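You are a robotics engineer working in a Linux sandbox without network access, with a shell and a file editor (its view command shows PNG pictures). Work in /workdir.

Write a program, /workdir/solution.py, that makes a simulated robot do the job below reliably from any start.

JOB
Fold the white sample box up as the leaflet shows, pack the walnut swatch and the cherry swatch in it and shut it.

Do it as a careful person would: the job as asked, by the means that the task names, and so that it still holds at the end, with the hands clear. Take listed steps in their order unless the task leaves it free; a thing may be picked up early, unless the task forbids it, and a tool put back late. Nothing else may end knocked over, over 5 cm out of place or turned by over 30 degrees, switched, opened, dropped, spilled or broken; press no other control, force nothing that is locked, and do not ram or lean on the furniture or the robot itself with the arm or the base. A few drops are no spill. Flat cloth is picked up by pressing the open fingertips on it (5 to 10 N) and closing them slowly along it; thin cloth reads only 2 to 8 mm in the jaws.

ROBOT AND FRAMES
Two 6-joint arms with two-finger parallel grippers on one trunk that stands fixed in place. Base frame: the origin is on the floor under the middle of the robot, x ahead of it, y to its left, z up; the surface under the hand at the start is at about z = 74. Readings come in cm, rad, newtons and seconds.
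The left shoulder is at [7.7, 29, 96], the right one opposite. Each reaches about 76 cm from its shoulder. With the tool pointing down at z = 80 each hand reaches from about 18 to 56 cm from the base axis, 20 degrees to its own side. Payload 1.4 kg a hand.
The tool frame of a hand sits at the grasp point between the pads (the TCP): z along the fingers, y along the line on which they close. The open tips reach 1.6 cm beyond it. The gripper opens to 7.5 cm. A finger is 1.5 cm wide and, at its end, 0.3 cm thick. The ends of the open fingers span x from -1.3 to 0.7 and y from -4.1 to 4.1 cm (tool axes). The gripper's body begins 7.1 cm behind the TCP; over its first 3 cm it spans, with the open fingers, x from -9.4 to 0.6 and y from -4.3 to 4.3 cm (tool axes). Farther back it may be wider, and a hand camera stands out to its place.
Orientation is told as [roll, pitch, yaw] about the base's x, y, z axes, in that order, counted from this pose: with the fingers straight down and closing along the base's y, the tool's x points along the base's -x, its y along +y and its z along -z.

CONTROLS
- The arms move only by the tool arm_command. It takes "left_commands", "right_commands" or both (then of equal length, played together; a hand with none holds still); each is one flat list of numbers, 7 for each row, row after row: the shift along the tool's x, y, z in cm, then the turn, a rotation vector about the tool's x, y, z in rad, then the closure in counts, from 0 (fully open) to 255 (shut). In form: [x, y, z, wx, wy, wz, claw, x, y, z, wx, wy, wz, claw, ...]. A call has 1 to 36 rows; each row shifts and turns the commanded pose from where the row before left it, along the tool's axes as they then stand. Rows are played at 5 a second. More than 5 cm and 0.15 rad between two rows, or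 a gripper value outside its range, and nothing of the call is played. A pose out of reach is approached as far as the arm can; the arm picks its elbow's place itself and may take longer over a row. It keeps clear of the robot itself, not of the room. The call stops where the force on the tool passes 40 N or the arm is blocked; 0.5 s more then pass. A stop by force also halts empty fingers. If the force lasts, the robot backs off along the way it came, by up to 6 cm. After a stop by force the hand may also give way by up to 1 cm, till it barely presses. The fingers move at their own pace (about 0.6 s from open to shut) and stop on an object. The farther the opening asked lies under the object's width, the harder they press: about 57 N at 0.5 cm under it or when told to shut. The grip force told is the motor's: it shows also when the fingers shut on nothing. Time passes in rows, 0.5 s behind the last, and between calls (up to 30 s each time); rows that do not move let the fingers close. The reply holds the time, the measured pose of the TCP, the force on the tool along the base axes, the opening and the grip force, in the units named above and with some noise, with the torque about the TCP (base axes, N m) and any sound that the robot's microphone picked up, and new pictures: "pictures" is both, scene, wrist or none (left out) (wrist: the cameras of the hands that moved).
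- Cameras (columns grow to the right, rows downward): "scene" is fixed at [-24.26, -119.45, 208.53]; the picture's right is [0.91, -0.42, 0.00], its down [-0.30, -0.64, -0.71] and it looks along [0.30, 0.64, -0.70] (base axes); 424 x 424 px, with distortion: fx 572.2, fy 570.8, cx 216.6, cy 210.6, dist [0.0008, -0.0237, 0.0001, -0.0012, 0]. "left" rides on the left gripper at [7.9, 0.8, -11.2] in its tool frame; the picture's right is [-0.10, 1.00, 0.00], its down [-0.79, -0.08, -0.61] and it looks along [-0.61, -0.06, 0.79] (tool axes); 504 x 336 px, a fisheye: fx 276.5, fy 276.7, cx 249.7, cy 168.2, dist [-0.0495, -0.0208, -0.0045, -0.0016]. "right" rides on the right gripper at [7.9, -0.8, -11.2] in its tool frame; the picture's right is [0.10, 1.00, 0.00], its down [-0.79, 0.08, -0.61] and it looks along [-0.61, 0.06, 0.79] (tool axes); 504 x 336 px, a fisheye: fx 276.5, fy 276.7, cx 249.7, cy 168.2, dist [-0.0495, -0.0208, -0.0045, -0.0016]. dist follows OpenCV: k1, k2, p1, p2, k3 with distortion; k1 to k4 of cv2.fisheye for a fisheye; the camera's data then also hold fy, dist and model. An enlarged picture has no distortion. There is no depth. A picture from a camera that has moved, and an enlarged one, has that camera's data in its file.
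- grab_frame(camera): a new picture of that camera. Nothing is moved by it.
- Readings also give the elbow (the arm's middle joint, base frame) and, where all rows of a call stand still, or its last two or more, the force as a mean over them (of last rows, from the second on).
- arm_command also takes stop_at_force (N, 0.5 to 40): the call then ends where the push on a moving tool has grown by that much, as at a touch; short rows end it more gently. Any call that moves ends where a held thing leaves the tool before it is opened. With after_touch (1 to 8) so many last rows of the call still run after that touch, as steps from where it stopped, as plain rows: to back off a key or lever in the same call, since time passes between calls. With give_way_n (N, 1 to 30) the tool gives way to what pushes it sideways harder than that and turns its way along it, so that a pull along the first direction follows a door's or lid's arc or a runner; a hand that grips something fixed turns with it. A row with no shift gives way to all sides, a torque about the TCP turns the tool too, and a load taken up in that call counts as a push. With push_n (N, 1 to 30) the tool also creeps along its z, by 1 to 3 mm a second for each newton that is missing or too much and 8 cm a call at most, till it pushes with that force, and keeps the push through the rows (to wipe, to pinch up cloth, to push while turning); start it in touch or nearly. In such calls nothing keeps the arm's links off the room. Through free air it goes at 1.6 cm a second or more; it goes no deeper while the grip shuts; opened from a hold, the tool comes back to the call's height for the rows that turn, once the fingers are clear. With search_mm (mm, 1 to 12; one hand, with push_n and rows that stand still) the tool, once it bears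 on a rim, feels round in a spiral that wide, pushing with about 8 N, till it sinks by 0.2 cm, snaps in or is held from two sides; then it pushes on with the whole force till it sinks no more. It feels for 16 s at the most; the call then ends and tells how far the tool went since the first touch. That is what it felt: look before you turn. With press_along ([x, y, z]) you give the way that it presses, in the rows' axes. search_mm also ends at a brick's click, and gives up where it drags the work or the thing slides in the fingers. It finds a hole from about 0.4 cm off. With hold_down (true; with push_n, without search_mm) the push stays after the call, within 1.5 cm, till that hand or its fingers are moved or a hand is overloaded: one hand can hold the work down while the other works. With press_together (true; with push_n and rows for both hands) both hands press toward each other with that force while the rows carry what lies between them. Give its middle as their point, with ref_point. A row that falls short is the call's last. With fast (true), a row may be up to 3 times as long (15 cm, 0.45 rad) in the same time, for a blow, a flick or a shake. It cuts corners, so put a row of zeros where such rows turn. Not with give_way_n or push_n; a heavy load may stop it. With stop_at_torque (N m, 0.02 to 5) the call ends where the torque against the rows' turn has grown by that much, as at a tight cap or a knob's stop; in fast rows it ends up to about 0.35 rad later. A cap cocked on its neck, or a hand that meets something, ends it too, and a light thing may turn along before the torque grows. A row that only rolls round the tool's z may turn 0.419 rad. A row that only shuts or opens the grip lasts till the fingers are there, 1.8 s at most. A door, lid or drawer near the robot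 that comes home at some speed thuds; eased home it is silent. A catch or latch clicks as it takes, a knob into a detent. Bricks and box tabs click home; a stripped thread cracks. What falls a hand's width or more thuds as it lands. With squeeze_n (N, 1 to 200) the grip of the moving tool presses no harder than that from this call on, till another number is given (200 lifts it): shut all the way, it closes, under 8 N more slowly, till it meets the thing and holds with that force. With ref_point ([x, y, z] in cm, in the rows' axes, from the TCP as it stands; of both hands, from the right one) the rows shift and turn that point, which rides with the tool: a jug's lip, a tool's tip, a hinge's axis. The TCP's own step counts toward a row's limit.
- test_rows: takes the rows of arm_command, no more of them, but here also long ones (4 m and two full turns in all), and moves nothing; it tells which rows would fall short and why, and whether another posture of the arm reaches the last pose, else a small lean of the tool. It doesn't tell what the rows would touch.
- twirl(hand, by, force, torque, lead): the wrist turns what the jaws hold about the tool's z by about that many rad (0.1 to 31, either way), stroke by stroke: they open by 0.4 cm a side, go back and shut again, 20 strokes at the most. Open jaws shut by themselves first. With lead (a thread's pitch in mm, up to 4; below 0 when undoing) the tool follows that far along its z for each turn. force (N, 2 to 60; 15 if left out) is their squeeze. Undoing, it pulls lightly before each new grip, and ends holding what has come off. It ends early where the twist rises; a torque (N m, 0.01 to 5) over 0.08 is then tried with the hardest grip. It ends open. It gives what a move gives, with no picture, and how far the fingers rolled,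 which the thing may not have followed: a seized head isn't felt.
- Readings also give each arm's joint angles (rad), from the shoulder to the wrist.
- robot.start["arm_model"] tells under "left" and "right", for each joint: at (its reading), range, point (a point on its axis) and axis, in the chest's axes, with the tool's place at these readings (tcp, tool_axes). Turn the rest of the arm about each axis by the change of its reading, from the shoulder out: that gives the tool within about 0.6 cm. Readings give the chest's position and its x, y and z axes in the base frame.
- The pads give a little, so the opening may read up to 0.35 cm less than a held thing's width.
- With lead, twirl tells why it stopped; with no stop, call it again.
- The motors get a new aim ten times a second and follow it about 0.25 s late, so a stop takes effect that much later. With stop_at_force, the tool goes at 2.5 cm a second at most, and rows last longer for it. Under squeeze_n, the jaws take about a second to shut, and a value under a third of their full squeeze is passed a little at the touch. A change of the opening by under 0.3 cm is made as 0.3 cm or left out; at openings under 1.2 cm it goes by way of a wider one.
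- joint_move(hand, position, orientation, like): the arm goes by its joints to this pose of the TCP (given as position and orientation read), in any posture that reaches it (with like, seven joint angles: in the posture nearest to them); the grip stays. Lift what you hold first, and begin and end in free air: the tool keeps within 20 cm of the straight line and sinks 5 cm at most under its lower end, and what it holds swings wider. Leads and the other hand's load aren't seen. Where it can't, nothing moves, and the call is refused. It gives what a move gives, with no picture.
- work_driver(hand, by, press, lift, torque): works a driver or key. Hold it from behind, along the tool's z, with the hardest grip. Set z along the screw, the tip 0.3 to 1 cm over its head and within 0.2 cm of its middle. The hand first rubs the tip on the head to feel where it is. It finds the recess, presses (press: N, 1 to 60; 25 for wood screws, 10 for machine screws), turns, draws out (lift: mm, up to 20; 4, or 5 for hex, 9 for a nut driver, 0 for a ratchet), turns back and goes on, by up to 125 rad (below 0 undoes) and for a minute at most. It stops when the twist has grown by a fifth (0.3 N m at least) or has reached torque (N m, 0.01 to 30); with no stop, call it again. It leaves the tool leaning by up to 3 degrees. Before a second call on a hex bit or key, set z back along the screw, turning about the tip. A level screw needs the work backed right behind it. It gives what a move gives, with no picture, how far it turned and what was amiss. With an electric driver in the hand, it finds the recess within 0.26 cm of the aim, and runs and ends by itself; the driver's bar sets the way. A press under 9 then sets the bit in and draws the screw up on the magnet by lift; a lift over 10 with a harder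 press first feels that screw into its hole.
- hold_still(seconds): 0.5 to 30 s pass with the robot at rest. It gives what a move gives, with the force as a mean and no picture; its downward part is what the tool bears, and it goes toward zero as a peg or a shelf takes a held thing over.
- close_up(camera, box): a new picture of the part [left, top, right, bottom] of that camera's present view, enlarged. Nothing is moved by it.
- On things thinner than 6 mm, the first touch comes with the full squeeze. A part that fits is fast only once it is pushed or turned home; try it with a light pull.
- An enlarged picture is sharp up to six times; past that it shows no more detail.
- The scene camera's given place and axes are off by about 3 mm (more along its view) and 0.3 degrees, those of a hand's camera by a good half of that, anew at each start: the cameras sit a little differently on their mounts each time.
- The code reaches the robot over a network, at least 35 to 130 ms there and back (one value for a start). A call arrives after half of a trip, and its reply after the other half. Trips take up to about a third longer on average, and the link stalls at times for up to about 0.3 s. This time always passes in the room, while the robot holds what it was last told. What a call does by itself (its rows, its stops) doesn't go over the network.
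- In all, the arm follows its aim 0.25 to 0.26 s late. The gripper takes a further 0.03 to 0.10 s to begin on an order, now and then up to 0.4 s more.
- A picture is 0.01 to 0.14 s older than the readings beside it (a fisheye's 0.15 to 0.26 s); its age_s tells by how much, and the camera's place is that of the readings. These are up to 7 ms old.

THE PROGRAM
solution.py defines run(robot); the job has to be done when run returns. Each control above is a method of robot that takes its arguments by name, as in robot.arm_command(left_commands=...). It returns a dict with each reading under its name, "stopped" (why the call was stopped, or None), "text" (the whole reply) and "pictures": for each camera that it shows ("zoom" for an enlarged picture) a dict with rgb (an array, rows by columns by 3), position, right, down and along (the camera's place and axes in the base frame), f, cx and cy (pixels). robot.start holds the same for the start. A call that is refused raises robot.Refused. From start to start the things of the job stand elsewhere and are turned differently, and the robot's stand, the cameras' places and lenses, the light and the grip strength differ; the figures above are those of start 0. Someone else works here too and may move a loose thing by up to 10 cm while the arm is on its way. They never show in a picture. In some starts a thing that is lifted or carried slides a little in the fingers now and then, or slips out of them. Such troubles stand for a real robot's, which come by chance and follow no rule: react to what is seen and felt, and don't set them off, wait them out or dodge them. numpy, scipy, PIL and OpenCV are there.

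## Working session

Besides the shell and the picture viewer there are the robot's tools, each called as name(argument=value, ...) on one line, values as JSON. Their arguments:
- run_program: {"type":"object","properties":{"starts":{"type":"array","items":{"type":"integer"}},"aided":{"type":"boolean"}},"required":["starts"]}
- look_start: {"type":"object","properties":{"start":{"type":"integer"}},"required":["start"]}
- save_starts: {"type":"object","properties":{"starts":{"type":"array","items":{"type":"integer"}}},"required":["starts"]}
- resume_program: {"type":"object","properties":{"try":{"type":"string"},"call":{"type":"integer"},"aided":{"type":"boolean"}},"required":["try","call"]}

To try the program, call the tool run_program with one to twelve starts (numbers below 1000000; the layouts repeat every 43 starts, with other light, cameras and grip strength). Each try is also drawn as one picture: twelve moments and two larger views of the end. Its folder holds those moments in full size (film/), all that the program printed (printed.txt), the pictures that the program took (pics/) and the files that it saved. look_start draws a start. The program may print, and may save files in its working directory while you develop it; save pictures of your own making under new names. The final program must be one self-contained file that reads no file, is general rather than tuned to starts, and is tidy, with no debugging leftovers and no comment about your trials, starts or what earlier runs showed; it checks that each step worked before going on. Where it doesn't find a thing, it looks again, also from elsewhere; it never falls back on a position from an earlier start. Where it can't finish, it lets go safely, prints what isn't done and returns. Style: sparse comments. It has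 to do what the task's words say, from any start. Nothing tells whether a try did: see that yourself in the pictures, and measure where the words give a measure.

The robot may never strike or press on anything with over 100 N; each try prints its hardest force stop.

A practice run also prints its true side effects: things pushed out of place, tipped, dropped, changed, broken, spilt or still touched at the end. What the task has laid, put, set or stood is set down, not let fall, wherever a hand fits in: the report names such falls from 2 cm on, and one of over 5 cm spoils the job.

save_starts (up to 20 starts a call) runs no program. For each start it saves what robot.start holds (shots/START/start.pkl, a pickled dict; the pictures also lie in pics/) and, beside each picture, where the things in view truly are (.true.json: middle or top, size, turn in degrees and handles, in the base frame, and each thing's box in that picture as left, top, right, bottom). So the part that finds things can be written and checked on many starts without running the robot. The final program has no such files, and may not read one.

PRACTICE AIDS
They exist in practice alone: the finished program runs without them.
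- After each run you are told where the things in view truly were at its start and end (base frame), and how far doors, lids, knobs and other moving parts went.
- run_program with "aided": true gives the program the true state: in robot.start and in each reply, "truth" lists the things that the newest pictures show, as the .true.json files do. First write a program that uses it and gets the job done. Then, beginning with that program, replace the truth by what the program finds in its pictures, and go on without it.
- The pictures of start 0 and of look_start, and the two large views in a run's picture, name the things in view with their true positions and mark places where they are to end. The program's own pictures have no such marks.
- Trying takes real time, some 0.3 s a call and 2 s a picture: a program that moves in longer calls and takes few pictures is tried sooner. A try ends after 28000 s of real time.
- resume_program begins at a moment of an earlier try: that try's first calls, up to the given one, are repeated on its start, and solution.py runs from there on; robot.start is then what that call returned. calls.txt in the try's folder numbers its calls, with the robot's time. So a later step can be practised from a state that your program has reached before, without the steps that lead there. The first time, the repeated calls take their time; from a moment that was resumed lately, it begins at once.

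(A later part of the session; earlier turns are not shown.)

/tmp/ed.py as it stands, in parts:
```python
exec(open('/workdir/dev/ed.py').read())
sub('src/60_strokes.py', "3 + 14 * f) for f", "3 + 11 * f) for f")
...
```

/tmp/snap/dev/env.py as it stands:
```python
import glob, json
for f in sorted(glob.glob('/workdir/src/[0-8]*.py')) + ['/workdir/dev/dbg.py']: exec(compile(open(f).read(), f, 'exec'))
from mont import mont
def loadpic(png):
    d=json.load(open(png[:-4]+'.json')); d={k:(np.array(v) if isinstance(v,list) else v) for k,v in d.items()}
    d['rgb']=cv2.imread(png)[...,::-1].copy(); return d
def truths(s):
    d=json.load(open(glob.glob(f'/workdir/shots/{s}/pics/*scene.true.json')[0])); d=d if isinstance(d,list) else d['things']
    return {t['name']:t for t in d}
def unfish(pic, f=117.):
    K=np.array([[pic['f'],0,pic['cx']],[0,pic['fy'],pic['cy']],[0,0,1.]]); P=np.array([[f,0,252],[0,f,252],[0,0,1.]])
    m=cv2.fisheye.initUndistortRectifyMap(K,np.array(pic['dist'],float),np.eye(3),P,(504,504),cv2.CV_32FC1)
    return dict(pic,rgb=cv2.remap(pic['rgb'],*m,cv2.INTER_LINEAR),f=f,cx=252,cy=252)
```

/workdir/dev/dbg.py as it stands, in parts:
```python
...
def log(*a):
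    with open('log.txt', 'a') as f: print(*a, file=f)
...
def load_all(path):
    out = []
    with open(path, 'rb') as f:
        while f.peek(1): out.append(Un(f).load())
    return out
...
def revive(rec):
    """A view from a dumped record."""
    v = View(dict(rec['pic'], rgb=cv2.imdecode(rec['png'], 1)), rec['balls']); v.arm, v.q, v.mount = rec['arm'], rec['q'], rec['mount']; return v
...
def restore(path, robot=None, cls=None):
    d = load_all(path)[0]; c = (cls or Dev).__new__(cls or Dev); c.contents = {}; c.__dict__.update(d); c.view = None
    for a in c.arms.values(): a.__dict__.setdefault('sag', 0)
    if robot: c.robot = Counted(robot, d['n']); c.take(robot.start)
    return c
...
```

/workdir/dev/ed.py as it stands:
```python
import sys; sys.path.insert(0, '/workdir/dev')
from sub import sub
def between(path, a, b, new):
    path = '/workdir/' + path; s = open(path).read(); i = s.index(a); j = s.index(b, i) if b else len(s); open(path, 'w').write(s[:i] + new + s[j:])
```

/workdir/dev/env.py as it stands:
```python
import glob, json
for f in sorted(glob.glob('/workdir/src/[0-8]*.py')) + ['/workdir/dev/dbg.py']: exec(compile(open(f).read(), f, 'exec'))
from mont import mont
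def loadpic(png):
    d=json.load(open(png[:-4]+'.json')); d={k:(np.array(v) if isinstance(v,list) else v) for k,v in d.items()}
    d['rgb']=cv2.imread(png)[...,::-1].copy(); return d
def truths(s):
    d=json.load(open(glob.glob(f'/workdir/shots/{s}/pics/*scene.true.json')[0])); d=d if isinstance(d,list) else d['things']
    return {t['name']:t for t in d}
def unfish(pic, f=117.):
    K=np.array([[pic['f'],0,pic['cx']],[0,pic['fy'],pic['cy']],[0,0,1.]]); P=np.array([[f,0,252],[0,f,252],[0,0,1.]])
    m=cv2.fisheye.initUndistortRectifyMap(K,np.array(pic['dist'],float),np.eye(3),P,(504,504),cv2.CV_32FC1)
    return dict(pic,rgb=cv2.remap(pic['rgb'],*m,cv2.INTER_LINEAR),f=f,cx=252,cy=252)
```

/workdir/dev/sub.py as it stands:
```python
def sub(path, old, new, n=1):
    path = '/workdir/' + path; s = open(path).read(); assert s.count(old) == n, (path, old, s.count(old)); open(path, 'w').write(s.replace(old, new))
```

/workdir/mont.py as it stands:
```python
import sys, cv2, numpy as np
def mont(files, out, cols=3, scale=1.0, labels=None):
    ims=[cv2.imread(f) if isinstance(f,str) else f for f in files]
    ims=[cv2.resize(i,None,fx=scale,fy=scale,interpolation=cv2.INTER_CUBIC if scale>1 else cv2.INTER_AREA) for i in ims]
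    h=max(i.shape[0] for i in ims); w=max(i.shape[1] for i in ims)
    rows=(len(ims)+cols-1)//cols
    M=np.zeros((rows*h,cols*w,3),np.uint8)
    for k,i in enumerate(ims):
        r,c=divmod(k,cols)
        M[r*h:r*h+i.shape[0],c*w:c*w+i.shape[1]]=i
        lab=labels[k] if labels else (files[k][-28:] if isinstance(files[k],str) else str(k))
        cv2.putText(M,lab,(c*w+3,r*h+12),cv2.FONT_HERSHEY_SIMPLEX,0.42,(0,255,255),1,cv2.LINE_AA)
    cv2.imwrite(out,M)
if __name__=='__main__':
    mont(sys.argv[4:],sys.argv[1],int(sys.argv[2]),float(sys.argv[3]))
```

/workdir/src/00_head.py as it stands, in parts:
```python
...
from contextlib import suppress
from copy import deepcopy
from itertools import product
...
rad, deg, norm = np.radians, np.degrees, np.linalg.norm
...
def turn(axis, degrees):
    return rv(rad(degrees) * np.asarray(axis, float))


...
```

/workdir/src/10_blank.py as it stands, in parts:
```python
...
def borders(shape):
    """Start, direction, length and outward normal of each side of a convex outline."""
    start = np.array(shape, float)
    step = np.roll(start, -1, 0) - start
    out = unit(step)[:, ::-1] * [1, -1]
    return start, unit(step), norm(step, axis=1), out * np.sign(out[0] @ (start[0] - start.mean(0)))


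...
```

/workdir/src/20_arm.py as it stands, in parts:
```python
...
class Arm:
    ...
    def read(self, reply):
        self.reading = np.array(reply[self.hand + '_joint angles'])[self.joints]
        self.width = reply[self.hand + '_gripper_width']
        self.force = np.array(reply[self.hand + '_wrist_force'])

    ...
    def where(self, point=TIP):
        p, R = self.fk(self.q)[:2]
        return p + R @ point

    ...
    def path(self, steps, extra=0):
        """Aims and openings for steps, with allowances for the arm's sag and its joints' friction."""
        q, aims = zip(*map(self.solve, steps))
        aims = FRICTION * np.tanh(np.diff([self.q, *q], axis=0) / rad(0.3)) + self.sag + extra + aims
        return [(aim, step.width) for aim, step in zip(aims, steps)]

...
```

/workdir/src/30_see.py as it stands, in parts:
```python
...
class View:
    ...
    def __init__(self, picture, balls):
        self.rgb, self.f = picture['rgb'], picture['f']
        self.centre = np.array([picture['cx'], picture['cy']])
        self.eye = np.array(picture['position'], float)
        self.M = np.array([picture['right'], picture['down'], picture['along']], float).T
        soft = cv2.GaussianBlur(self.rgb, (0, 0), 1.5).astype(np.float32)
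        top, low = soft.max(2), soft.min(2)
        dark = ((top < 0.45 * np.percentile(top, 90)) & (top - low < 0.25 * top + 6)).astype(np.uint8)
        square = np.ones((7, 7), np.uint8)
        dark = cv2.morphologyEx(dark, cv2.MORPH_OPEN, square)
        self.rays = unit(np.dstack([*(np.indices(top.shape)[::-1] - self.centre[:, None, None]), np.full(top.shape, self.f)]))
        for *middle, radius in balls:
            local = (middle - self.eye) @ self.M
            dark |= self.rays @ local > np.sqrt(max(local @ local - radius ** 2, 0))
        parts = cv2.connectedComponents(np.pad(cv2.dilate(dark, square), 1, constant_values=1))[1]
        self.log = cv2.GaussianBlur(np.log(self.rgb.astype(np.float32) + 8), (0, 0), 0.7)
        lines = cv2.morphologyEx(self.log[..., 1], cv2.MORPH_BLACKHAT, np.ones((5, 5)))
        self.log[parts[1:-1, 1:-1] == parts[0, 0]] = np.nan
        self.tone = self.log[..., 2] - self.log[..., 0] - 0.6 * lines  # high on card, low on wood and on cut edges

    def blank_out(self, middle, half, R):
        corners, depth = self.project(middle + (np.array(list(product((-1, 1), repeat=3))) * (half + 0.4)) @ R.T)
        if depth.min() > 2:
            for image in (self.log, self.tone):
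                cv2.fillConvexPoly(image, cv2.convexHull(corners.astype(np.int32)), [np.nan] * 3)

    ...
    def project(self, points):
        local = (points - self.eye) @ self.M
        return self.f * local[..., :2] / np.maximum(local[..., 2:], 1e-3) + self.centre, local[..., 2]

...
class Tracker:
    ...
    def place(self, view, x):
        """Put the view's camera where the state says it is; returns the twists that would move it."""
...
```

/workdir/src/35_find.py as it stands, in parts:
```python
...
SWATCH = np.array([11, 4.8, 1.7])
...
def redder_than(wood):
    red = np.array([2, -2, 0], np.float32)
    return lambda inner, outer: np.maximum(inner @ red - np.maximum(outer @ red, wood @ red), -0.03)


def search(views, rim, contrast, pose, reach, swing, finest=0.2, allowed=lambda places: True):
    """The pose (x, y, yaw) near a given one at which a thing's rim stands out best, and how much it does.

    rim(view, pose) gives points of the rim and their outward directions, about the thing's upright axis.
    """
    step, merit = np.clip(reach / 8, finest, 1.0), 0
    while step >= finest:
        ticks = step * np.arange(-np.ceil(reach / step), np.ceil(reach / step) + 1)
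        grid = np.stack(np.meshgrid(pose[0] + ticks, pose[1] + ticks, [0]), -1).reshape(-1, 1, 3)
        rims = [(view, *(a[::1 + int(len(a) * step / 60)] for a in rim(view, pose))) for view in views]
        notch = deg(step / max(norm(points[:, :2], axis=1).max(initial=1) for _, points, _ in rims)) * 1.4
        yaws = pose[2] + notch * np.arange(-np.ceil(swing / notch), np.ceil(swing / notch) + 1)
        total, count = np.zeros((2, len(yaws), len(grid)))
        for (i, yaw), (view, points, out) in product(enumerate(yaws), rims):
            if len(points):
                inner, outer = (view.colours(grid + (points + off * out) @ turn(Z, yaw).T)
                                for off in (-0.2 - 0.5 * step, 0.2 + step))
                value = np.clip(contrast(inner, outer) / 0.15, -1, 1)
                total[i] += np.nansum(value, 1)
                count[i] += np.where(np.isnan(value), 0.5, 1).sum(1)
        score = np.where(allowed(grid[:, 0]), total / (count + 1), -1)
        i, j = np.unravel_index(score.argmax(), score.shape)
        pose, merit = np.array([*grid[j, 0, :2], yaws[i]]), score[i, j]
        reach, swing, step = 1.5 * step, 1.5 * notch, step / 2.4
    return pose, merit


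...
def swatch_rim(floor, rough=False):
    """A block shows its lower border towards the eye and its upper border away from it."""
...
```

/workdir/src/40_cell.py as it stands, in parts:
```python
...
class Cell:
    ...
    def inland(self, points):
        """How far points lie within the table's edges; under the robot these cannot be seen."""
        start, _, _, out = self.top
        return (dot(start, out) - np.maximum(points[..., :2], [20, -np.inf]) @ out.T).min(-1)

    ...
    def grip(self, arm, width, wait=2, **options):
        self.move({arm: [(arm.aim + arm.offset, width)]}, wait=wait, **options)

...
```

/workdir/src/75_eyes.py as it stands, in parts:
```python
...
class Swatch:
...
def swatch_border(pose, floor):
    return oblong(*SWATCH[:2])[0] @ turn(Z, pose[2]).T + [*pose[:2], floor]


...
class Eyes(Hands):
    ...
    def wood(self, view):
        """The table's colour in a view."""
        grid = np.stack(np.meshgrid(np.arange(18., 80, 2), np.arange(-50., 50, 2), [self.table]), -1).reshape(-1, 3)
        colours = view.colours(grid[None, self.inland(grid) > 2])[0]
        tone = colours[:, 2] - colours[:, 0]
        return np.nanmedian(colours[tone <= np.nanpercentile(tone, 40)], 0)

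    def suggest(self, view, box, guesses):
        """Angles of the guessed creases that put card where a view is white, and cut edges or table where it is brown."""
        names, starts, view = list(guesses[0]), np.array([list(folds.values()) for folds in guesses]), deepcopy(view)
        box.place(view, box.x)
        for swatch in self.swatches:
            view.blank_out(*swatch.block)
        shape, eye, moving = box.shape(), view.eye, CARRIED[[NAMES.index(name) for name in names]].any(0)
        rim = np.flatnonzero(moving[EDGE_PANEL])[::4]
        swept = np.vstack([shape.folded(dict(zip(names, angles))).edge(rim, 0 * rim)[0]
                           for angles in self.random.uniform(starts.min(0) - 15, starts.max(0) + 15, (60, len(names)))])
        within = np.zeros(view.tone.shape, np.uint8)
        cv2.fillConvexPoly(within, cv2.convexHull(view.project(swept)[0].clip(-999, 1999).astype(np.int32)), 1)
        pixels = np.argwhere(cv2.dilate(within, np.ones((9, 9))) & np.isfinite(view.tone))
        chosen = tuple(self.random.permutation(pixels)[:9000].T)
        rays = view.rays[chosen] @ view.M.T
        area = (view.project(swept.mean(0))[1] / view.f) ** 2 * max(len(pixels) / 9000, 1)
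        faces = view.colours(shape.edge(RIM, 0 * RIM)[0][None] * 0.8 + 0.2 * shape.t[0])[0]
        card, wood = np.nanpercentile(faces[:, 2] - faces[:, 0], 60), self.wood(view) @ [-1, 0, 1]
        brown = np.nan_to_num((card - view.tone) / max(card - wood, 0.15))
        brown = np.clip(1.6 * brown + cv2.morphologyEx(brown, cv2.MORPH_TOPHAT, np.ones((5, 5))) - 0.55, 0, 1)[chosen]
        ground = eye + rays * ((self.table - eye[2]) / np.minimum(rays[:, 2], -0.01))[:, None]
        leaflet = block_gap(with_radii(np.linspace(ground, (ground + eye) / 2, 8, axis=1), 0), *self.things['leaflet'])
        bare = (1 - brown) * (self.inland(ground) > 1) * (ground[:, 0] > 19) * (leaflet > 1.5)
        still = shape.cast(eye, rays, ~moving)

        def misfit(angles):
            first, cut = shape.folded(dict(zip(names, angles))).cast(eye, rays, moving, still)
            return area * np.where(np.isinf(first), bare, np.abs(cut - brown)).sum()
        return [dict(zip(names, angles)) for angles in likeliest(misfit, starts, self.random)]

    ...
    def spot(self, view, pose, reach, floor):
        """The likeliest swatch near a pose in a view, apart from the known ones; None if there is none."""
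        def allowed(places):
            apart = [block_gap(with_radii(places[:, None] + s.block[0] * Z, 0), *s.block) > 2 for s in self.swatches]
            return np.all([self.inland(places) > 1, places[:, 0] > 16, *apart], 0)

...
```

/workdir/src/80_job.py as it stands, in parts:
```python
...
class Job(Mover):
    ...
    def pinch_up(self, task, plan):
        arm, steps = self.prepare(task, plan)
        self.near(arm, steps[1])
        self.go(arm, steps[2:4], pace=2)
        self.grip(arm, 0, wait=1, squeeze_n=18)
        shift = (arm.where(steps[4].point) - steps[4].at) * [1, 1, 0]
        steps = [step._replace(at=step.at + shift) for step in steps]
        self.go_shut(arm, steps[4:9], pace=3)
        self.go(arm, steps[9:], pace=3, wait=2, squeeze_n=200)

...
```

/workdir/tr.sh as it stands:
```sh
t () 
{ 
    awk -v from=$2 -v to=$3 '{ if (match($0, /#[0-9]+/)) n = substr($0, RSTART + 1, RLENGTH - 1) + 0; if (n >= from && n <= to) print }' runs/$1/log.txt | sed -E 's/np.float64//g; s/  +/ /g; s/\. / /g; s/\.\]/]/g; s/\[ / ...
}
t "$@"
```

View /workdir/view/a.png

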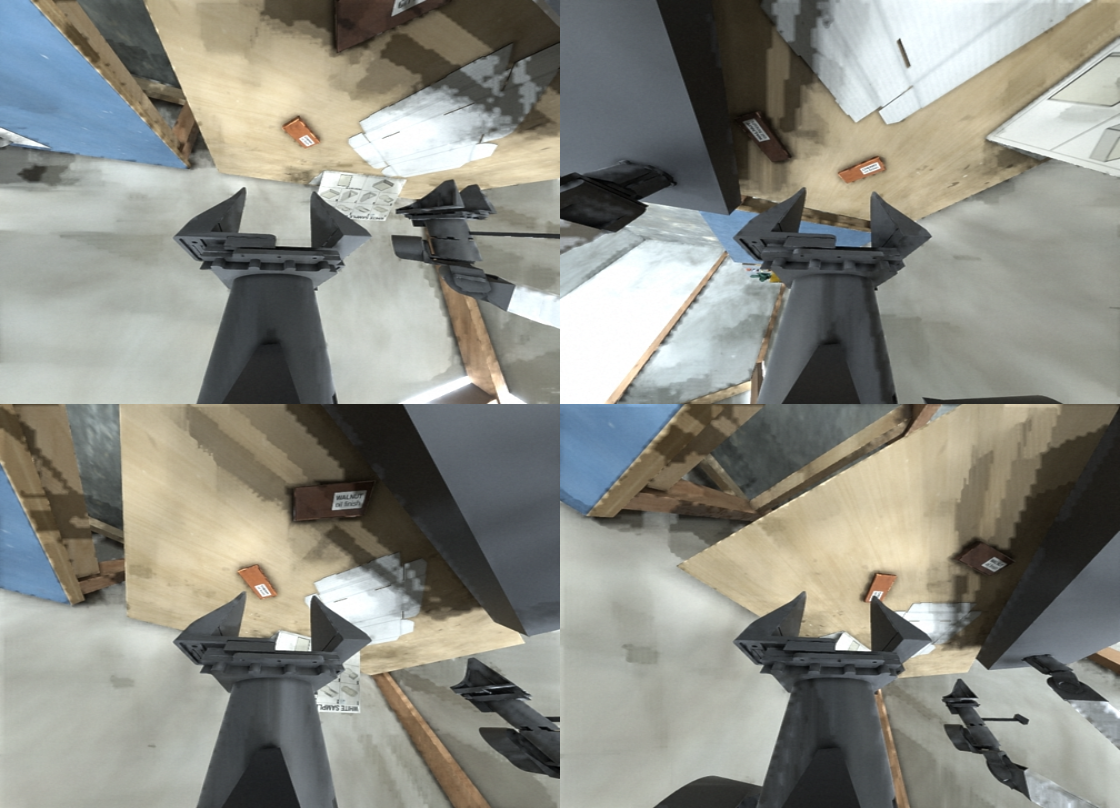

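```bash
cd /workdir && export OMP_NUM_THREADS=1 OPENBLAS_NUM_THREADS=1 && python3 - <<'EOF'
exec(open('dev/env.py').read())
recs = load_all('runs/076_start43/looks.pkl')
out=[]
for r in recs:
    if r['n'] in (7,15,19):
        v=revive(r); box=r.get('got', r['box']); box.place(v, box.x)
        uv=v.project(np.array([[20.2,-18.3,75]]))[0][0].astype(int)
        red=(v.log@np.array([2,-2,0],np.float32)); 
        g=np.clip(red*200+60,0,255); im=np.dstack([g]*3); im[np.isnan(red)]=(255,0,0)
        a=np.pad(v.rgb[...,::-1],((80,80),(80,80),(0,0)))[uv[1]:uv[1]+160,uv[0]:uv[0]+160]; b=np.pad(im.astype(np.uint8),((80,80),(80,80),(0,0)))[uv[1]:uv[1]+160,uv[0]:uv[0]+160]
        out.append(cv2.resize(np.vstack([np.clip(a*2.0,0,255).astype(np.uint8),b]),None,fx=2.2,fy=2.2,interpolation=cv2.INTER_NEAREST))
        print(r['n'], v.rgb[uv[1]-8,uv[0]-15], np.percentile(v.rgb.max(2),90))
cv2.imwrite('view/a.png',np.hstack(out))
EOF
```

```text
7 [38 30 25] 244.0
15 [68 52 43] 207.0
19 [57 44 32] 207.0
```

View /workdir/view/a.png

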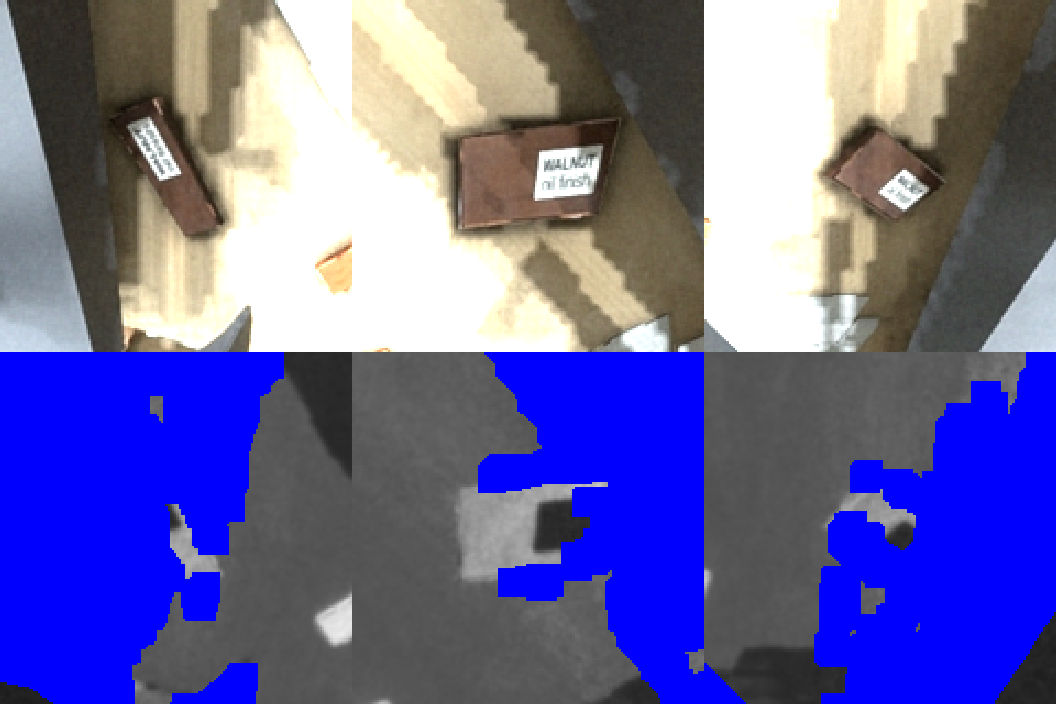

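```bash
cd /workdir && export OMP_NUM_THREADS=1 OPENBLAS_NUM_THREADS=1 && cat > dev/s7.py <<'EOF'
exec(open('dev/env.py').read())
from copy import copy
red = np.array([2, -2, 0], np.float32)
def new_contrast(wood):
    def contrast(inner, outer):
        robot = (inner @ red < wood @ red - 0.04) & (inner[..., 1] < wood[1] - 0.6)
        return np.where(robot, np.nan, np.maximum(inner @ red - np.fmax(outer @ red, wood @ red), -0.03))
    return contrast
rows = []
for run in sys.argv[1:]:
    spots = {int(m[1]) for m in re.finditer(r'#(\d+) spot', open('runs/%s/log.txt' % run).read())}
    c = restore(sorted(glob.glob('runs/%s/st/*.pkl' % run))[0]) if glob.glob('runs/%s/st/*.pkl' % run) else restore('runs/076_start46/st/10.pkl')
    for r in load_all('runs/%s/looks.pkl' % run):
        if r['n'] not in spots or r.get('narrow'): continue
        v = revive(r); box = r.get('got', r['box']); box.place(v, box.x); wood = c.wood(v)
        w = copy(v); w.log = cv2.GaussianBlur(np.log(v.rgb.astype(np.float32) + 8), (0, 0), 0.7)
        sw = [t for k, t in r['truth'].items() if 'swatch' in k and t['centre'][2] < 75.5]
        for t in sw:
            p = np.array([*t['centre'][:2], t['yaw']], float); fl = t['centre'][2] - 0.8
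            a = search([v], swatch_rim(fl), redder_than(wood), p, 1.5, 12, 0.1); b = search([w], swatch_rim(fl), new_contrast(wood), p, 1.5, 12, 0.1)
            rows.append((a[1], b[1], norm(a[0][:2] - b[0][:2])))
            if (a[1] > 0.62) != (b[1] > 0.62) or max(a[1], b[1]) > 0.62 and (rows[-1][2] > 0.3 or abs(a[1] - b[1]) > 0.12): print(run, r['n'], t['name'][:3], '%.2f %.2f d %.2f' % rows[-1], p, a[0], b[0], flush=True)
        if r.get('survey') and len(sw) == 2:
            for t in sw:
                w.blank_out(np.array(t['centre']), SWATCH / 2 + 0.3, turn(Z, t['yaw']))
            allowed = lambda pl: (c.inland(pl) > 1) & (pl[:, 0] > 16)
            p, _ = search([w], swatch_rim(74, True), new_contrast(wood), np.array([42, -5, 0]), 40, 90, 0.4, allowed)
            p, m = search([w], swatch_rim(74), new_contrast(wood), p, 1.5, 12, 0.1)
            if m > 0.35: print('   false', run, r['n'], p, '%.2f' % m)
rows = np.array(rows); print(len(rows), (rows[:, :2] > 0.62).sum(0), rows[rows[:, 0] > 0.62].mean(0))
EOF
ls runs/076_start46/st | sort -n | head -2
(python3 - $(cd runs; ls -d 076_*) < dev/s7.py > /tmp/s7a.txt 2>&1 &); timeout 550 python3 - $(cd runs; ls -d 075_*) < dev/s7.py 2>&1 | tail -30 | cut -c1-170; sleep 20; tail -30 /tmp/s7a.txt | cut -c1-170
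```

```text
10.pkl
23.pkl
   false 075_start11 2 [ 27.    22.96 -97.03] 0.36
075_start11 25 che 0.81 0.96 d 0.42 [ 58.8 -20.7  63. ] [ 58.42 -20.51  63.  ] [ 58.8 -20.7  65.6]
075_start3 12 che 0.69 0.81 d 0.19 [ 49.6 -21.4 -44. ] [ 49.79 -21.4  -46.6 ] [ 49.98 -21.4  -46.6 ]
075_start3 702 che 0.81 0.97 d 0.59 [ 36.6  -7.3 -76. ] [ 36.79  -7.3  -76.  ] [ 36.98  -7.86 -78.6 ]
075_start30 734 wal 0.67 0.64 d 0.59 [ 46.   -5.1 108. ] [ 46.    -4.35 108.  ] [ 46.19  -4.91 108.  ]
075_start30 734 che 0.81 0.97 d 0.27 [ 38.6  -6.9 -71. ] [ 38.98  -6.9  -68.4 ] [ 38.79  -7.09 -71.  ]
   false 075_start31 2 [ 52.08 -45.35 -27.72] 0.55
   false 075_start32 2 [22.1  15.83 90.1 ] 0.55
075_start32 677 wal 0.70 0.75 d 0.38 [ 46.7  -9.4 -77. ] [ 46.14  -8.84 -74.4 ] [ 46.14  -8.46 -77.  ]
   false 075_start33 2 [ 39.52 -19.58 -94.14] 0.64
075_start33 653 wal 0.81 0.81 d 0.42 [ 43.8  -2.5 106. ] [ 44.36  -1.38 108.6 ] [ 44.55  -1.75 108.6 ]
   false 075_start34 2 [ 45.42   1.27 -97.03] 0.57
075_start34 13 che 0.58 0.66 d 0.19 [42.8  0.8 88. ] [42.61  0.8  88.  ] [42.8  0.8 88. ]
   false 075_start35 2 [27.38  9.08 80.86] 0.42
075_start35 721 che 0.48 0.65 d 0.56 [ 52.4 -36.7   2. ] [ 52.59 -38.2   -3.2 ] [ 52.02 -38.2   14.99]
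   false 075_start36 2 [ 35.52 -26.73 -52.84] 0.49
075_start36 764 wal 0.76 0.78 d 0.38 [ 44.1 -12.2 -86. ] [ 43.54 -12.01 -86.  ] [ 43.54 -12.39 -86.  ]
075_start36 777 che 0.86 0.97 d 0.53 [ 36.5 -13.1  94. ] [ 36.12 -12.72  94.  ] [ 35.75 -13.1   94.  ]
075_start37 696 wal 0.59 0.66 d 0.00 [ 46.3  -7.6 -77. ] [ 46.11  -8.16 -77.  ] [ 46.11  -8.16 -77.  ]
   false 075_start38 4 [ 40.12 -13.44 -27.72] 0.64
   false 075_start9 2 [ 63.5  -26.19  33.21] 0.57
075_start9 651 wal 0.77 0.88 d 0.77 [ 43.8 -12.2 104. ] [ 42.86 -13.14 104.  ] [ 42.67 -12.39 104.  ]
250 [202 205] [0.91 0.92 0.04]
076_start43 19 wal 0.22 0.86 d 0.19 [ 20.2 -18.3 130. ] [ 20.2  -18.11 127.4 ] [ 20.01 -18.11 130.  ]
076_start43 19 che 0.88 0.91 d 0.42 [ 42.5 -18.   57. ] [ 42.31 -18.19  51.8 ] [ 42.69 -18.    57.  ]
076_start43 21 wal 0.17 0.74 d 0.38 [ 20.2 -18.3 130. ] [ 20.01 -18.86 117.01] [ 20.01 -18.49 130.  ]
076_start43 29 wal 0.02 0.64 d 1.77 [ 20.2 -18.3 130. ] [ 21.7  -17.18 127.4 ] [ 20.2  -18.11 127.4 ]
076_start43 29 che 0.77 0.95 d 0.00 [ 42.5 -18.   57. ] [ 42.31 -18.    57.  ] [ 42.31 -18.    57.  ]
076_start46 12 che 0.69 0.80 d 0.42 [ 49.6 -21.4 -44. ] [ 50.16 -21.77 -46.6 ] [ 49.98 -21.4  -41.4 ]
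076_start46 687 che 0.86 0.97 d 0.42 [ 36.6  -6.  -74. ] [ 36.79  -5.81 -74.  ] [ 36.98  -6.19 -76.6 ]
076_start48 766 wal 0.64 0.60 d 0.19 [ 45.8  -5.5 107. ] [ 46.55  -4.19 109.6 ] [ 46.55  -4.   109.6 ]
076_start48 766 che 0.90 0.97 d 0.38 [ 38.6  -7.6 108. ] [ 39.35  -6.29 110.6 ] [ 39.35  -6.66 108.  ]
   false 076_start54 2 [ 26.81  21.08 -97.03] 0.43
076_start54 29 che 0.85 0.96 d 0.38 [ 58.8 -20.7  63. ] [ 58.24 -20.89  63.  ] [ 58.61 -20.89  65.6 ]
076_start54 787 che 0.84 0.97 d 0.27 [ 37.5 -10.6 -76. ] [ 37.12 -10.97 -76.  ] [ 36.94 -10.79 -78.6 ]
   false 076_start57 4 [ 47.23 -45.   -30.32] 0.59
076_start57 713 che 0.67 0.67 d 0.56 [  33.7  -36.7 -178. ] [  34.83  -36.51 -178.  ] [  34.83  -35.95 -180.6 ]
076_start62 12 che 0.50 0.68 d 1.37 [ 41.2 -18.2 -37. ] [ 40.64 -19.14 -47.4 ] [ 41.01 -17.82 -37.  ]
076_start62 39 wal 0.84 0.97 d 0.00 [ 55.4 -37.  178. ] [ 55.4  -37.19 178.  ] [ 55.4  -37.19 178.  ]
   false 076_start64 2 [ 35.98 -31.81 -13.86] 0.63
076_start64 26 che 0.93 0.97 d 0.38 [ 37.9 -30.8 -14. ] [ 39.4  -30.05 -14.  ] [ 39.4  -29.68 -11.4 ]
076_start67 13 che 0.84 0.90 d 0.38 [ 48.3 -21.7 -46. ] [ 47.74 -21.51 -48.6 ] [ 48.11 -21.51 -48.6 ]
076_start67 26 che 0.97 0.97 d 0.59 [ 50.2 -15.4 -47. ] [ 49.45 -15.03 -47.  ] [ 50.01 -15.21 -49.6 ]
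076_start67 695 wal 0.74 0.84 d 0.38 [ 45.2  -9.8 101. ] [ 44.45  -9.61 101.  ] [ 44.45  -9.24 101.  ]
   false 076_start71 2 [ 33.42 -11.21   0.  ] 0.44
076_start71 13 che 0.61 0.92 d 0.94 [ 51.7  -3.9 -17. ] [ 52.08  -3.52 -17.  ] [ 53.01  -3.52 -11.8 ]
076_start71 712 wal 0.84 0.85 d 0.42 [ 46.6  -4.9 -73. ] [ 46.98  -4.71 -70.4 ] [ 47.16  -5.09 -73.  ]
076_start71 712 che 0.58 0.64 d 0.00 [ 34.7 -34.2   4. ] [ 35.08 -34.95  11.8 ] [ 35.08 -34.95  11.8 ]
076_start71 726 che 0.86 0.97 d 0.42 [ 39.1  -6.7 -71. ] [ 39.48  -6.89 -71.  ] [ 39.29  -6.51 -71.  ]
   false 076_start81 4 [ 40.65 -13.15 -32.34] 0.64
076_start81 12 wal 0.74 0.86 d 0.00 [ 23.8  -9.5 -25. ] [ 22.68  -9.5  -25.  ] [ 22.68  -9.5  -27.6 ]
076_start81 1033 che 0.69 0.97 d 0.38 [29.8 -4.8 93. ] [29.24 -4.99 90.4 ] [28.86 -4.99 90.4 ]
270 [206 213] [0.9  0.91 0.05]
```

```bash
cd /workdir && bash tr.sh 076_start81 64 73 150 | grep -v look | head -12; bash tr.sh 076_start81 803 897 150 | grep -v -E "look|NARROW" | head -75
```

```text
#64 = t=105 (29.4, 10.5, 74.2, -1.0, 0) | est err(-1.0 -0.2 -1) 
#64 PINCH_UP inner: left ('inner', 1.2, -1, -14) merit 1.50 help None
 #68 l at [1.1 -12.9 1.4] lag [0.1 0 -0.2] F [0 0 -1] ff [0 0 0] w5.9 (29.4, 10.5, -1.0)
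 #69 l at [1.2 -12.9 1 ] lag [0 -0.1 0.2] F [0 0 -0] ff [0 0 0] w5.9 (29.4, 10.5, -1.0)
 #70 l at [1.3 -13 1 ] lag [-0.1 0 0.1] F [0 0 2] ff [0 0 0] w5.9 (29.4, 10.5, -1.0)
 !! #72 arm_command stopped in row 1 (left hand): the force on the tool passed its limit at 40 N (the readings are from after the stop); the commanded
#72 TROUBLE Trouble('an arm was stopped') t=119 (29.3, 10.3, 74.2, -2.0, 0)
#803 = t=1377 front=89 top=91 inner=88 tuck=51 FS=89 FFE=90 FBE=90 FW=93 NS=89 NFE=90 NBE=86 NW=13 (33.2, -9.7, 74.2, -13.0, 0) | est err(-0.9 -0.3 -0
#803 CARRY_OVER near wing: left ('near wing', 180, 24.5, 1, 0, (12, 32)) merit 0.67 help (('lid', (1.5), 17), 20, 7.5, 150, 28, 150)
 #806 r at [1.4 16.5 1 ] lag [0.2 0.4 0 ] F [-1 0 -0] ff [0 0 0] w7.5 NW=13 (33.2, -9.7, -13.0)
 !! #810 arm_command stopped in row 2 (left hand): the force on the tool passed its limit at 40 N (the readings are from after the stop); the commande
#810 TROUBLE Trouble('an arm was stopped') t=1395 front=89 top=91 inner=88 tuck=51 FS=89 FFE=90 FBE=90 FW=93 NS=89 NFE=90 NBE=86 NW=13 (33.2, -9.6, 74
#823 = t=1417 front=89 top=91 inner=88 tuck=51 FS=89 FFE=90 FBE=90 FW=93 NS=89 NFE=90 NBE=86 NW=13 (33.2, -9.6, 74.2, -12.0, 0) | est err(-0.8 -0.2 -1
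#823 CARRY_OVER near wing: left ('near wing', 180, 24.5, 1, 0, (12, 32)) merit 0.64 help (('lid', (1.5), 17), 20, 7.5, 150, 28, 150)
 #826 r at [1.5 16.9 0.6] lag [0.1 0.1 0.4] F [0 0 -1] ff [0 0 0] w7.5 (33.2, -9.6, -12.0)
 #830 l at [-14.6 24.5 0.1] lag [0.5 0 0.1] F [1 -1 -4] ff [0 0 0] w5.1 (33.2, -9.6, -12.0)
 #831 l at [-13.7 24.3 0.4] lag [-0.4 0.2 -0.2] F [0 0 1] ff [0 0 0] w5.1 (33.2, -9.6, -12.0)
 #832 l at [-14.1 24.6 0.2] lag [0 -0.1 0 ] F [1 -1 -3] ff [0 0 0] w5.1 (33.2, -9.6, -12.0)
 #834 l at [-12.7 24.7 0.2] lag [-0.2 -0.2 0.1] F [4 0 1] ff [4 0 -0] w5.2 (33.2, -9.6, -13.0)
 #835 l at [-12.5 24.6 1.1] lag [-0.1 -0.1 0.1] F [4 1 6] ff [5 0 1] w5.2 NW=28 (33.2, -9.6, -13.0)
 #836 l at [-11.9 24.7 1.7] lag [-0.1 -0.2 0.2] F [3 0 5] ff [4 0 1] w4.6 NW=39 (33.2, -9.6, -13.0)
 #837 l at [-11.5 24.7 2.5] lag [0.3 -0.2 0.1] F [4 0 2] ff [3 0 1] w3.9 NW=49 (33.2, -9.6, -13.0)
 #838 l at [-11.1 24.6 2.2] lag [0.8 -0.1 0.4] F [8 -2 -4] ff [5 0 2] w3.5 NW=52 (33.3, -9.6, -13.0)
 #839 l at [-9.9 24.6 2.6] lag [-0.4 -0.1 -0.1] F [5 0 4] ff [5 0 2] w3.5 NW=72 (33.3, -9.6, -13.0)
 #840 l at [-9.4 24.6 2.8] lag [-0.2 -0.1 -0.1] F [7 0 -0] ff [5 0 1] w3.0 NW=81 (33.3, -9.6, -13.0)
 #841 l at [-9 24.6 2.9] lag [0 -0.1 -0.1] F [13 -4 -15] ff [5 0 -1] w3.0 NW=88 (33.3, -9.6, -13.0)
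 #842 l at [-8.1 24.6 2.7] lag [-0.2 -0.1 -0.1] F [11 -3 -11] ff [5 0 -2] w3.0 NW=109 (33.3, -9.6, -13.0)
 #843 l at [-8.7 24.7 1.7] lag [0.9 -0.2 0.7] F [9 -2 -10] ff [4 0 -3] w3.0 NW=101 (33.3, -9.6, -13.0)
 #844 l at [-9.2 24.8 0.7] lag [2 -0.3 1.2] F [9 -2 -10] ff [3 0 -4] w3.0 NW=71 (33.3, -9.6, -13.0)
 #845 l at [-9.1 24.9 0.2] lag [2.4 -0.4 1.4] F [8 -1 -7] ff [3 0 -5] w3.0 NW=64 (33.3, -9.6, -13.0)
 #846 l at [-9 24.9 0.2] lag [2.5 -0.4 1 ] F [15 -5 -22] ff [3 0 -6] w3.0 (33.3, -9.6, -13.0)
 !! #847 arm_command stopped in row 1 (left hand): the force on the tool passed its limit at 49 N (the readings are from after the stop); the commande
 !! #849 arm_command stopped in row 5 (left hand): the force on the tool passed its limit at 51 N (the readings are from after the stop); the commande
#849 TROUBLE Trouble('an arm was stopped') t=1454 front=89 top=91 inner=88 tuck=51 FS=89 FFE=90 FBE=90 FW=93 NS=89 NFE=90 NBE=86 NW=55 (33.3, -9.6, 74
#866 = t=1485 front=89 top=91 inner=88 tuck=51 FS=89 FFE=90 FBE=90 FW=93 NS=89 NFE=90 NBE=86 NW=54 (33.4, -9.5, 74.1, -14.0, 0) | est err(-1.0 -0.2 -1
#866 CARRY_OVER near wing: left ('near wing', 180, 24.5, 1, 0, (12, 32)) merit 1.31 help (('lid', (1.5), 17), 20, 7.5, 150, 28, 150)
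 #869 r at [1.1 16.8 0.8] lag [0.4 0.2 0.2] F [0 0 0] ff [0 0 0] w7.5 NW=54 (33.4, -9.5, -14.0)
 #870 r at [1.3 16.8 0.9] lag [0.1 0.2 0.1] F [0 0 1] ff [0 0 0] w7.5 (33.4, -9.5, -14.0)
 #874 l at [-12.8 24.5 1.8] lag [0.4 0 0.1] F [2 -1 -5] ff [0 0 0] w4.1 (33.4, -9.5, -14.0)
 #875 l at [-12.2 24.5 2 ] lag [-0.2 0 -0.1] F [1 -1 -2] ff [0 0 0] w4.1 (33.4, -9.5, -14.0)
 #876 l at [-12.7 24.4 1.7] lag [0.3 0.1 0.1] F [0 0 0] ff [0 0 0] w4.1 (33.4, -9.5, -14.0)
 #877 l at [-12.2 24.5 2 ] lag [-0.2 0 -0.1] F [-1 1 3] ff [0 0 0] w4.1 (33.4, -9.5, -14.0)
 #879 l at [-10.8 24.7 2 ] lag [-0.4 -0.2 -0.2] F [1 0 -1] ff [1 0 -0] w4.1 NW=60 (33.4, -9.5, -14.0)
 #880 l at [-10.1 24.5 2.6] lag [-0.5 0 -0.3] F [3 -1 -2] ff [2 0 1] w3.7 NW=73 (33.4, -9.5, -14.0)
 #881 l at [-9.2 24.5 3 ] lag [-0.9 0 -0.4] F [4 0 3] ff [5 0 2] w3.4 NW=93 (33.4, -9.5, -14.0)
 #882 l at [-8.9 24.6 3 ] lag [-0.7 -0.1 -0.3] F [4 0 1] ff [5 0 1] w3.1 NW=97 (33.4, -9.5, -14.0)
 #883 l at [-8.8 24.5 3.1] lag [-0.5 0 -0.3] F [9 -2 -9] ff [5 0 -0] w3.1 NW=100 (33.4, -9.5, -14.0)
 #884 l at [-8.4 24.6 3 ] lag [-0.4 -0.1 -0.3] F [11 -3 -14] ff [5 0 -1] w3.1 NW=106 (33.4, -9.5, -14.0)
 #885 l at [-8.6 24.7 2.5] lag [0.2 -0.2 0.1] F [11 -3 -14] ff [5 0 -2] w3.1 NW=109 (33.4, -9.5, -14.0)
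 #886 l at [-8.9 24.6 1.9] lag [0.9 -0.1 0.6] F [10 -3 -13] ff [5 0 -3] w3.1 NW=106 (33.4, -9.5, -14.0)
 #887 l at [-9 24.7 1.9] lag [1 -0.2 0.6] F [7 0 -4] ff [5 0 -3] w3.1 NW=102 (33.4, -9.5, -14.0)
 #888 l at [-8.9 24.7 1.9] lag [0.9 -0.2 0.5] F [10 -2 -7] ff [5 0 -3] w3.1 (33.4, -9.5, -14.0)
 #889 l at [-8.6 24.7 1.8] lag [1 -0.2 0.4] F [13 -4 -15] ff [4 0 -4] w3.1 NW=116 (33.4, -9.5, -14.0)
 #890 l at [-7.9 24.7 1.5] lag [0.6 -0.2 0.4] F [12 -4 -15] ff [3 0 -4] w3.1 NW=136 (33.4, -9.5, -14.0)
 #891 l at [-7.7 24.7 1.1] lag [1 -0.2 0.5] F [12 -4 -17] ff [3 0 -5] w3.1 NW=151 (33.4, -9.5, -14.0)
 #892 l at [-7.4 24.6 0.7] lag [0.9 -0.1 0.5] F [11 -4 -16] ff [3 0 -6] w3.0 NW=172 (33.4, -9.5, -14.0)
 !! #893 arm_command stopped in row 1 (left hand): the force on the tool passed its limit at 44 N (the readings are from after the stop); the commande
 !! #895 arm_command stopped in row 2 (left hand): the force on the tool passed its limit at 43 N (the readings are from after the stop); the commande
#895 TROUBLE Trouble('an arm was stopped') t=1521 front=89 top=91 inner=88 tuck=51 FS=89 FFE=90 FBE=90 FW=93 NS=89 NFE=90 NBE=86 NW=168 (33.6, -9.9, 7
```

```bash
cd /workdir && export OMP_NUM_THREADS=1 OPENBLAS_NUM_THREADS=1 && grep false /tmp/s7a.txt | head -20; python3 - <<'EOF'
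exec(open('dev/env.py').read())
out=[]
for run,n,p in (('075_start31',2,[52.08,-45.35,-27.72]),('075_start32',2,[22.1,15.83,90.1]),('075_start9',2,[63.5,-26.19,33.21]),('076_start57',4,[47.23,-45,-30.32]),('075_start34',2,[45.42,1.27,-97]),('075_start33',2,[39.52,-19.58,-94])):
    r=next(r for r in load_all('runs/%s/looks.pkl'%run) if r['n']==n)
    v=revive(r); box=r.get('got', r['box']); box.place(v, box.x); c=restore('runs/076_start46/st/10.pkl')
    p=np.array(p); print(run, search([v], swatch_rim(74), redder_than(c.wood(v)), p, 1.5, 12, 0.1)[1], [t['centre'] for k,t in r['truth'].items() if 'swatch' in k])
    uv=v.project(swatch_border(p,75))[0]; m=uv.mean(0).astype(int); im=v.rgb[...,::-1].copy()
    for q in uv: cv2.circle(im,tuple(q.astype(int)),0,(0,255,0),-1)
    out.append(cv2.resize(np.pad(im,((60,60),(60,60),(0,0)))[m[1]:m[1]+120,m[0]:m[0]+120],None,fx=2.5,fy=2.5))
cv2.imwrite('view/a.png',np.vstack([np.hstack(out[:3]),np.hstack(out[3:])]))
EOF
```

```text
   false 076_start39 2 [ 23.65  15.5  -88.07] 0.50
   false 076_start43 2 [ 48.19 -46.62 -30.03] 0.51
   false 076_start54 2 [ 26.81  21.08 -97.03] 0.43
   false 076_start57 4 [ 47.23 -45.   -30.32] 0.59
   false 076_start64 2 [ 35.98 -31.81 -13.86] 0.63
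   false 076_start71 2 [ 33.42 -11.21   0.  ] 0.44
   false 076_start81 4 [ 40.65 -13.15 -32.34] 0.64
075_start31 0.5925806722333354 [[55.0, 4.5, 74.8], [51.4, -15.3, 74.8]]
075_start32 0.5041278925808993 [[50.1, -8.0, 74.8], [38.3, -18.1, 74.8]]
075_start9 0.967741935483871 [[41.2, -34.0, 74.8], [59.5, -25.9, 74.8]]
076_start57 0.45052431214530514 [[21.5, -15.7, 74.8], [37.2, -13.2, 74.8]]
075_start34 0.9437798530824723 [[28.4, -8.8, 74.8], [42.8, 0.8, 74.8]]
075_start33 0.9209482746739541 [[23.0, -21.7, 74.8], [41.5, -17.4, 74.8]]
```

View /workdir/view/a.png

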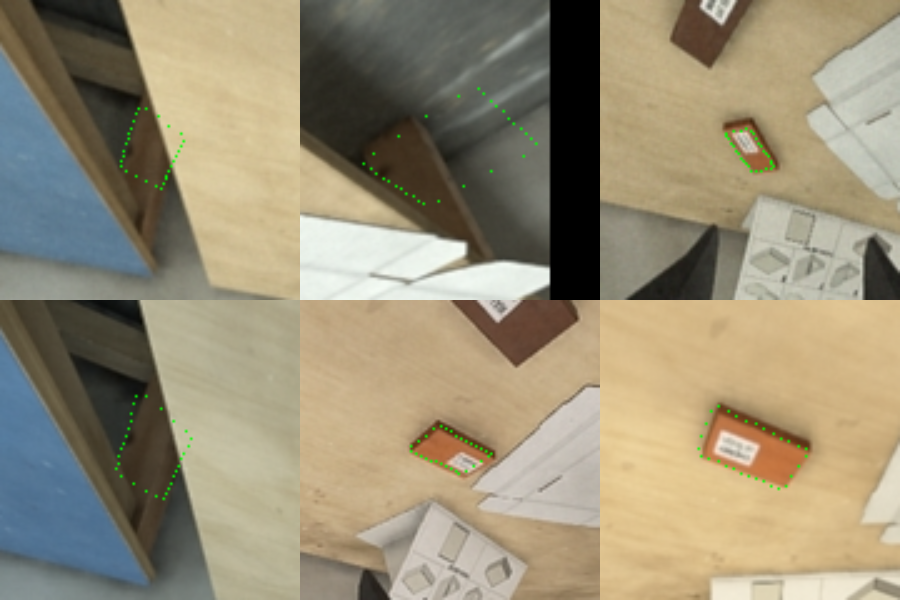

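```bash
cd /workdir && export OMP_NUM_THREADS=1 OPENBLAS_NUM_THREADS=1 && python3 - <<'EOF'
exec(open('/workdir/dev/ed.py').read())
sub('src/00_head.py', 'from copy import deepcopy', 'from copy import copy, deepcopy')
sub('src/30_see.py', '''        self.log = cv2.GaussianBlur(np.log(self.rgb.astype(np.float32) + 8), (0, 0), 0.7)
        lines = cv2.morphologyEx(self.log[..., 1], cv2.MORPH_BLACKHAT, np.ones((5, 5)))
        self.log[parts[1:-1, 1:-1] == parts[0, 0]] = np.nan
''', '''        self.plain = cv2.GaussianBlur(np.log(self.rgb.astype(np.float32) + 8), (0, 0), 0.7)
        lines = cv2.morphologyEx(self.plain[..., 1], cv2.MORPH_BLACKHAT, np.ones((5, 5)))
        self.log = np.where(parts[1:-1, 1:-1, None] == parts[0, 0], np.float32('nan'), self.plain)
''')
sub('src/30_see.py', '''    def blank_out(''', '''    def unmasked(self):
        """The same view with its dark parts left in, since deep shadow may pass for the robot."""
        view = copy(self)
        view.log = self.plain.copy()
        return view

    def blank_out(''')
between('src/35_find.py', '''    red = np.array([2, -2, 0]''', '''

def search(''', '''    red = np.array([2, -2, 0], np.float32)

    def contrast(inner, outer):
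        robot = (inner @ red < wood @ red - 0.04) & (inner[..., 1] < wood[1] - 0.6)
        return np.where(robot, np.nan, np.maximum(inner @ red - np.fmax(outer @ red, wood @ red), -0.03))
    return contrast
''')
sub('src/75_eyes.py', '''        for swatch in self.swatches:
            view.blank_out(*swatch.block)
        wood = self.wood(view)
''', '''        wood, view = self.wood(view), view.unmasked()
        for swatch in self.swatches:
            view.blank_out(*swatch.block)
''')
sub('src/75_eyes.py', 'self.inland(places) > 1, places[:, 0] > 16', 'self.inland(places) > 2.8, places[:, 0] > 16')
sub('src/80_job.py', 'self.grip(arm, 0, wait=1, squeeze_n=18)', 'self.grip(arm, 0, wait=1, touch=True, squeeze_n=18)')
EOF
grep -h "^survey" runs/07[156]_*/log.txt | sed -E 's/.*table (\[[^]]*\] \[[^]]*\]).*/\1/' | tr '\n' ' '; ls dev; cat dev/env.py
```

```text
[ 12. -46.] [88. 75.] [ 12. -56.] [89. 75.] [ 22. -47.] [89. 75.] [ 13. -50.] [88. 75.] [ 17. -54.] [89. 75.] [ 21. -45.] [89. 75.] [ 26. -27.] [74. 44.] [  9. -55.] [82. 75.] [ 17. -56.] [89. 75.] [ 12. -45.] [89. 75.] [ 18. -43.] [89. 75.] [ 16. -45.] [89. 75.] [ 25. -51.] [89. 75.] [ 25. -56.] [89. 75.] [ 20. -50.] [89. 75.] [ 17. -46.] [89. 75.] [ 21. -45.] [89. 75.] [ 10. -49.] [89. 75.] [ 13. -45.] [88. 75.] [ 25. -61.] [89. 75.] [ 14. -55.] [83. 75.] [ 25. -41.] [89. 75.] [ 10. -51.] [83. 75.] [ 24. -60.] [89. 75.] [ 23. -51.] [89. 75.] [ 15. -45.] [81. 75.] [ 26. -55.] [89. 75.] [  9. -40.] [89. 75.] [ 25. -51.] [89. 75.] [  5. -47.] [83. 75.] [ 12. -56.] [88. 75.] [ 14. -50.] [88. 75.] [ 25. -50.] [89. 75.] [ 17. -41.] [88. 75.] [ 20. -50.] [89. 75.] [ 10. -50.] [83. 75.] M.pkl
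b3.py
dbg.py
dry.py
dryfrom.py
e1.py
e2.py
e40.py
e43.py
ed.py
env.py
f1.py
f2.py
f3.py
f4.py
full.py
geo.pkl
lk.py
lk2.py
m2.py
m3.py
p1.py
p2.py
p3.py
p4.py
q1.py
q2.py
q3.py
q4.py
q5.py
q6.py
res.py
resume.txt
s1.py
s7.py
stats.py
sub.py
t1.py
t2.py
import glob, json
for f in sorted(glob.glob('/workdir/src/[0-8]*.py')) + ['/workdir/dev/dbg.py']: exec(compile(open(f).read(), f, 'exec'))
from mont import mont
def loadpic(png):
    d=json.load(open(png[:-4]+'.json')); d={k:(np.array(v) if isinstance(v,list) else v) for k,v in d.items()}
    d['rgb']=cv2.imread(png)[...,::-1].copy(); return d
def truths(s):
    d=json.load(open(glob.glob(f'/workdir/shots/{s}/pics/*scene.true.json')[0])); d=d if isinstance(d,list) else d['things']
    return {t['name']:t for t in d}
def unfish(pic, f=117.):
    K=np.array([[pic['f'],0,pic['cx']],[0,pic['fy'],pic['cy']],[0,0,1.]]); P=np.array([[f,0,252],[0,f,252],[0,0,1.]])
    m=cv2.fisheye.initUndistortRectifyMap(K,np.array(pic['dist'],float),np.eye(3),P,(504,504),cv2.CV_32FC1)
    return dict(pic,rgb=cv2.remap(pic['rgb'],*m,cv2.INTER_LINEAR),f=f,cx=252,cy=252)
```

```bash
cd /workdir && export OMP_NUM_THREADS=1 OPENBLAS_NUM_THREADS=1 && python3 - <<'EOF'
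exec(open('dev/env.py').read())
out=[]
for d in sorted(glob.glob('runs/0[67]*')):
    st=sorted(glob.glob(d+'/st/*.pkl'), key=lambda p:int(os.path.basename(p)[:-4]))
    if not st or not os.path.exists(d+'/log.txt'): continue
    L=open(d+'/log.txt').read(); ps=[eval(m) for m in re.findall(r'true \w+ swatch (\[.*?\])',L)]
    if not ps: continue
    try: c=restore(st[0])
    except Exception as e: continue
    out.append((round(c.inland(np.array(ps)).min(),1), d[5:]))
print(sorted(out)[:12])
# the failed survey again
c=restore('runs/076_start46/st/10.pkl'); c.top=borders([(15,-45),(81,-45),(81,75),(15,75)]); c.swatches=[]; c.things={}; c.dump=False
c.trace_spot=lambda v,p,m: print(v.n,p,round(m,2))
for r in load_all('runs/076_start43/looks.pkl')[:8]:
    v=revive(r); v.n=r['n']; box=r.get('got', r['box']); box.place(v, box.x); c.swatches=[Swatch(np.array([42.4,-18.2,55]),74,0)]
    s=c.spot(v,np.array([42,-5,0]),40,74)
    if s: print('   shade',s.shade)
EOF
```

```text
[(np.float64(4.6), '071_start29'), (np.float64(4.7), '076_start73'), (np.float64(5.1), '075_start30'), (np.float64(5.2), '068_start0'), (np.float64(6.0), '071_start22'), (np.float64(6.4), '064_start1'), (np.float64(6.7), '067_start1'), (np.float64(6.7), '075_start36'), (np.float64(7.6), '071_start27'), (np.float64(7.6), '075_start37'), (np.float64(8.1), '075_start33'), (np.float64(8.6), '076_start57')]
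2 [ 20.58 -18.73 -49.67] 0.61
4 [ 19.62 -17.04 -50.25] 0.59
7 [ 19.83 -18.23 -49.09] 0.94
   shade 0.14182007312774658
10 [ 17.88   2.58 -31.48] 0.33
13 [ 57.5  -43.5  -44.76] 0.34
15 [ 20.19 -18.19 -47.94] 0.96
   shade 0.14700031280517578
17 [15.23 14.17 69.3 ] 0.29
19 [ 19.85 -18.02 -52.27] 0.86
   shade 0.11182308197021484
```

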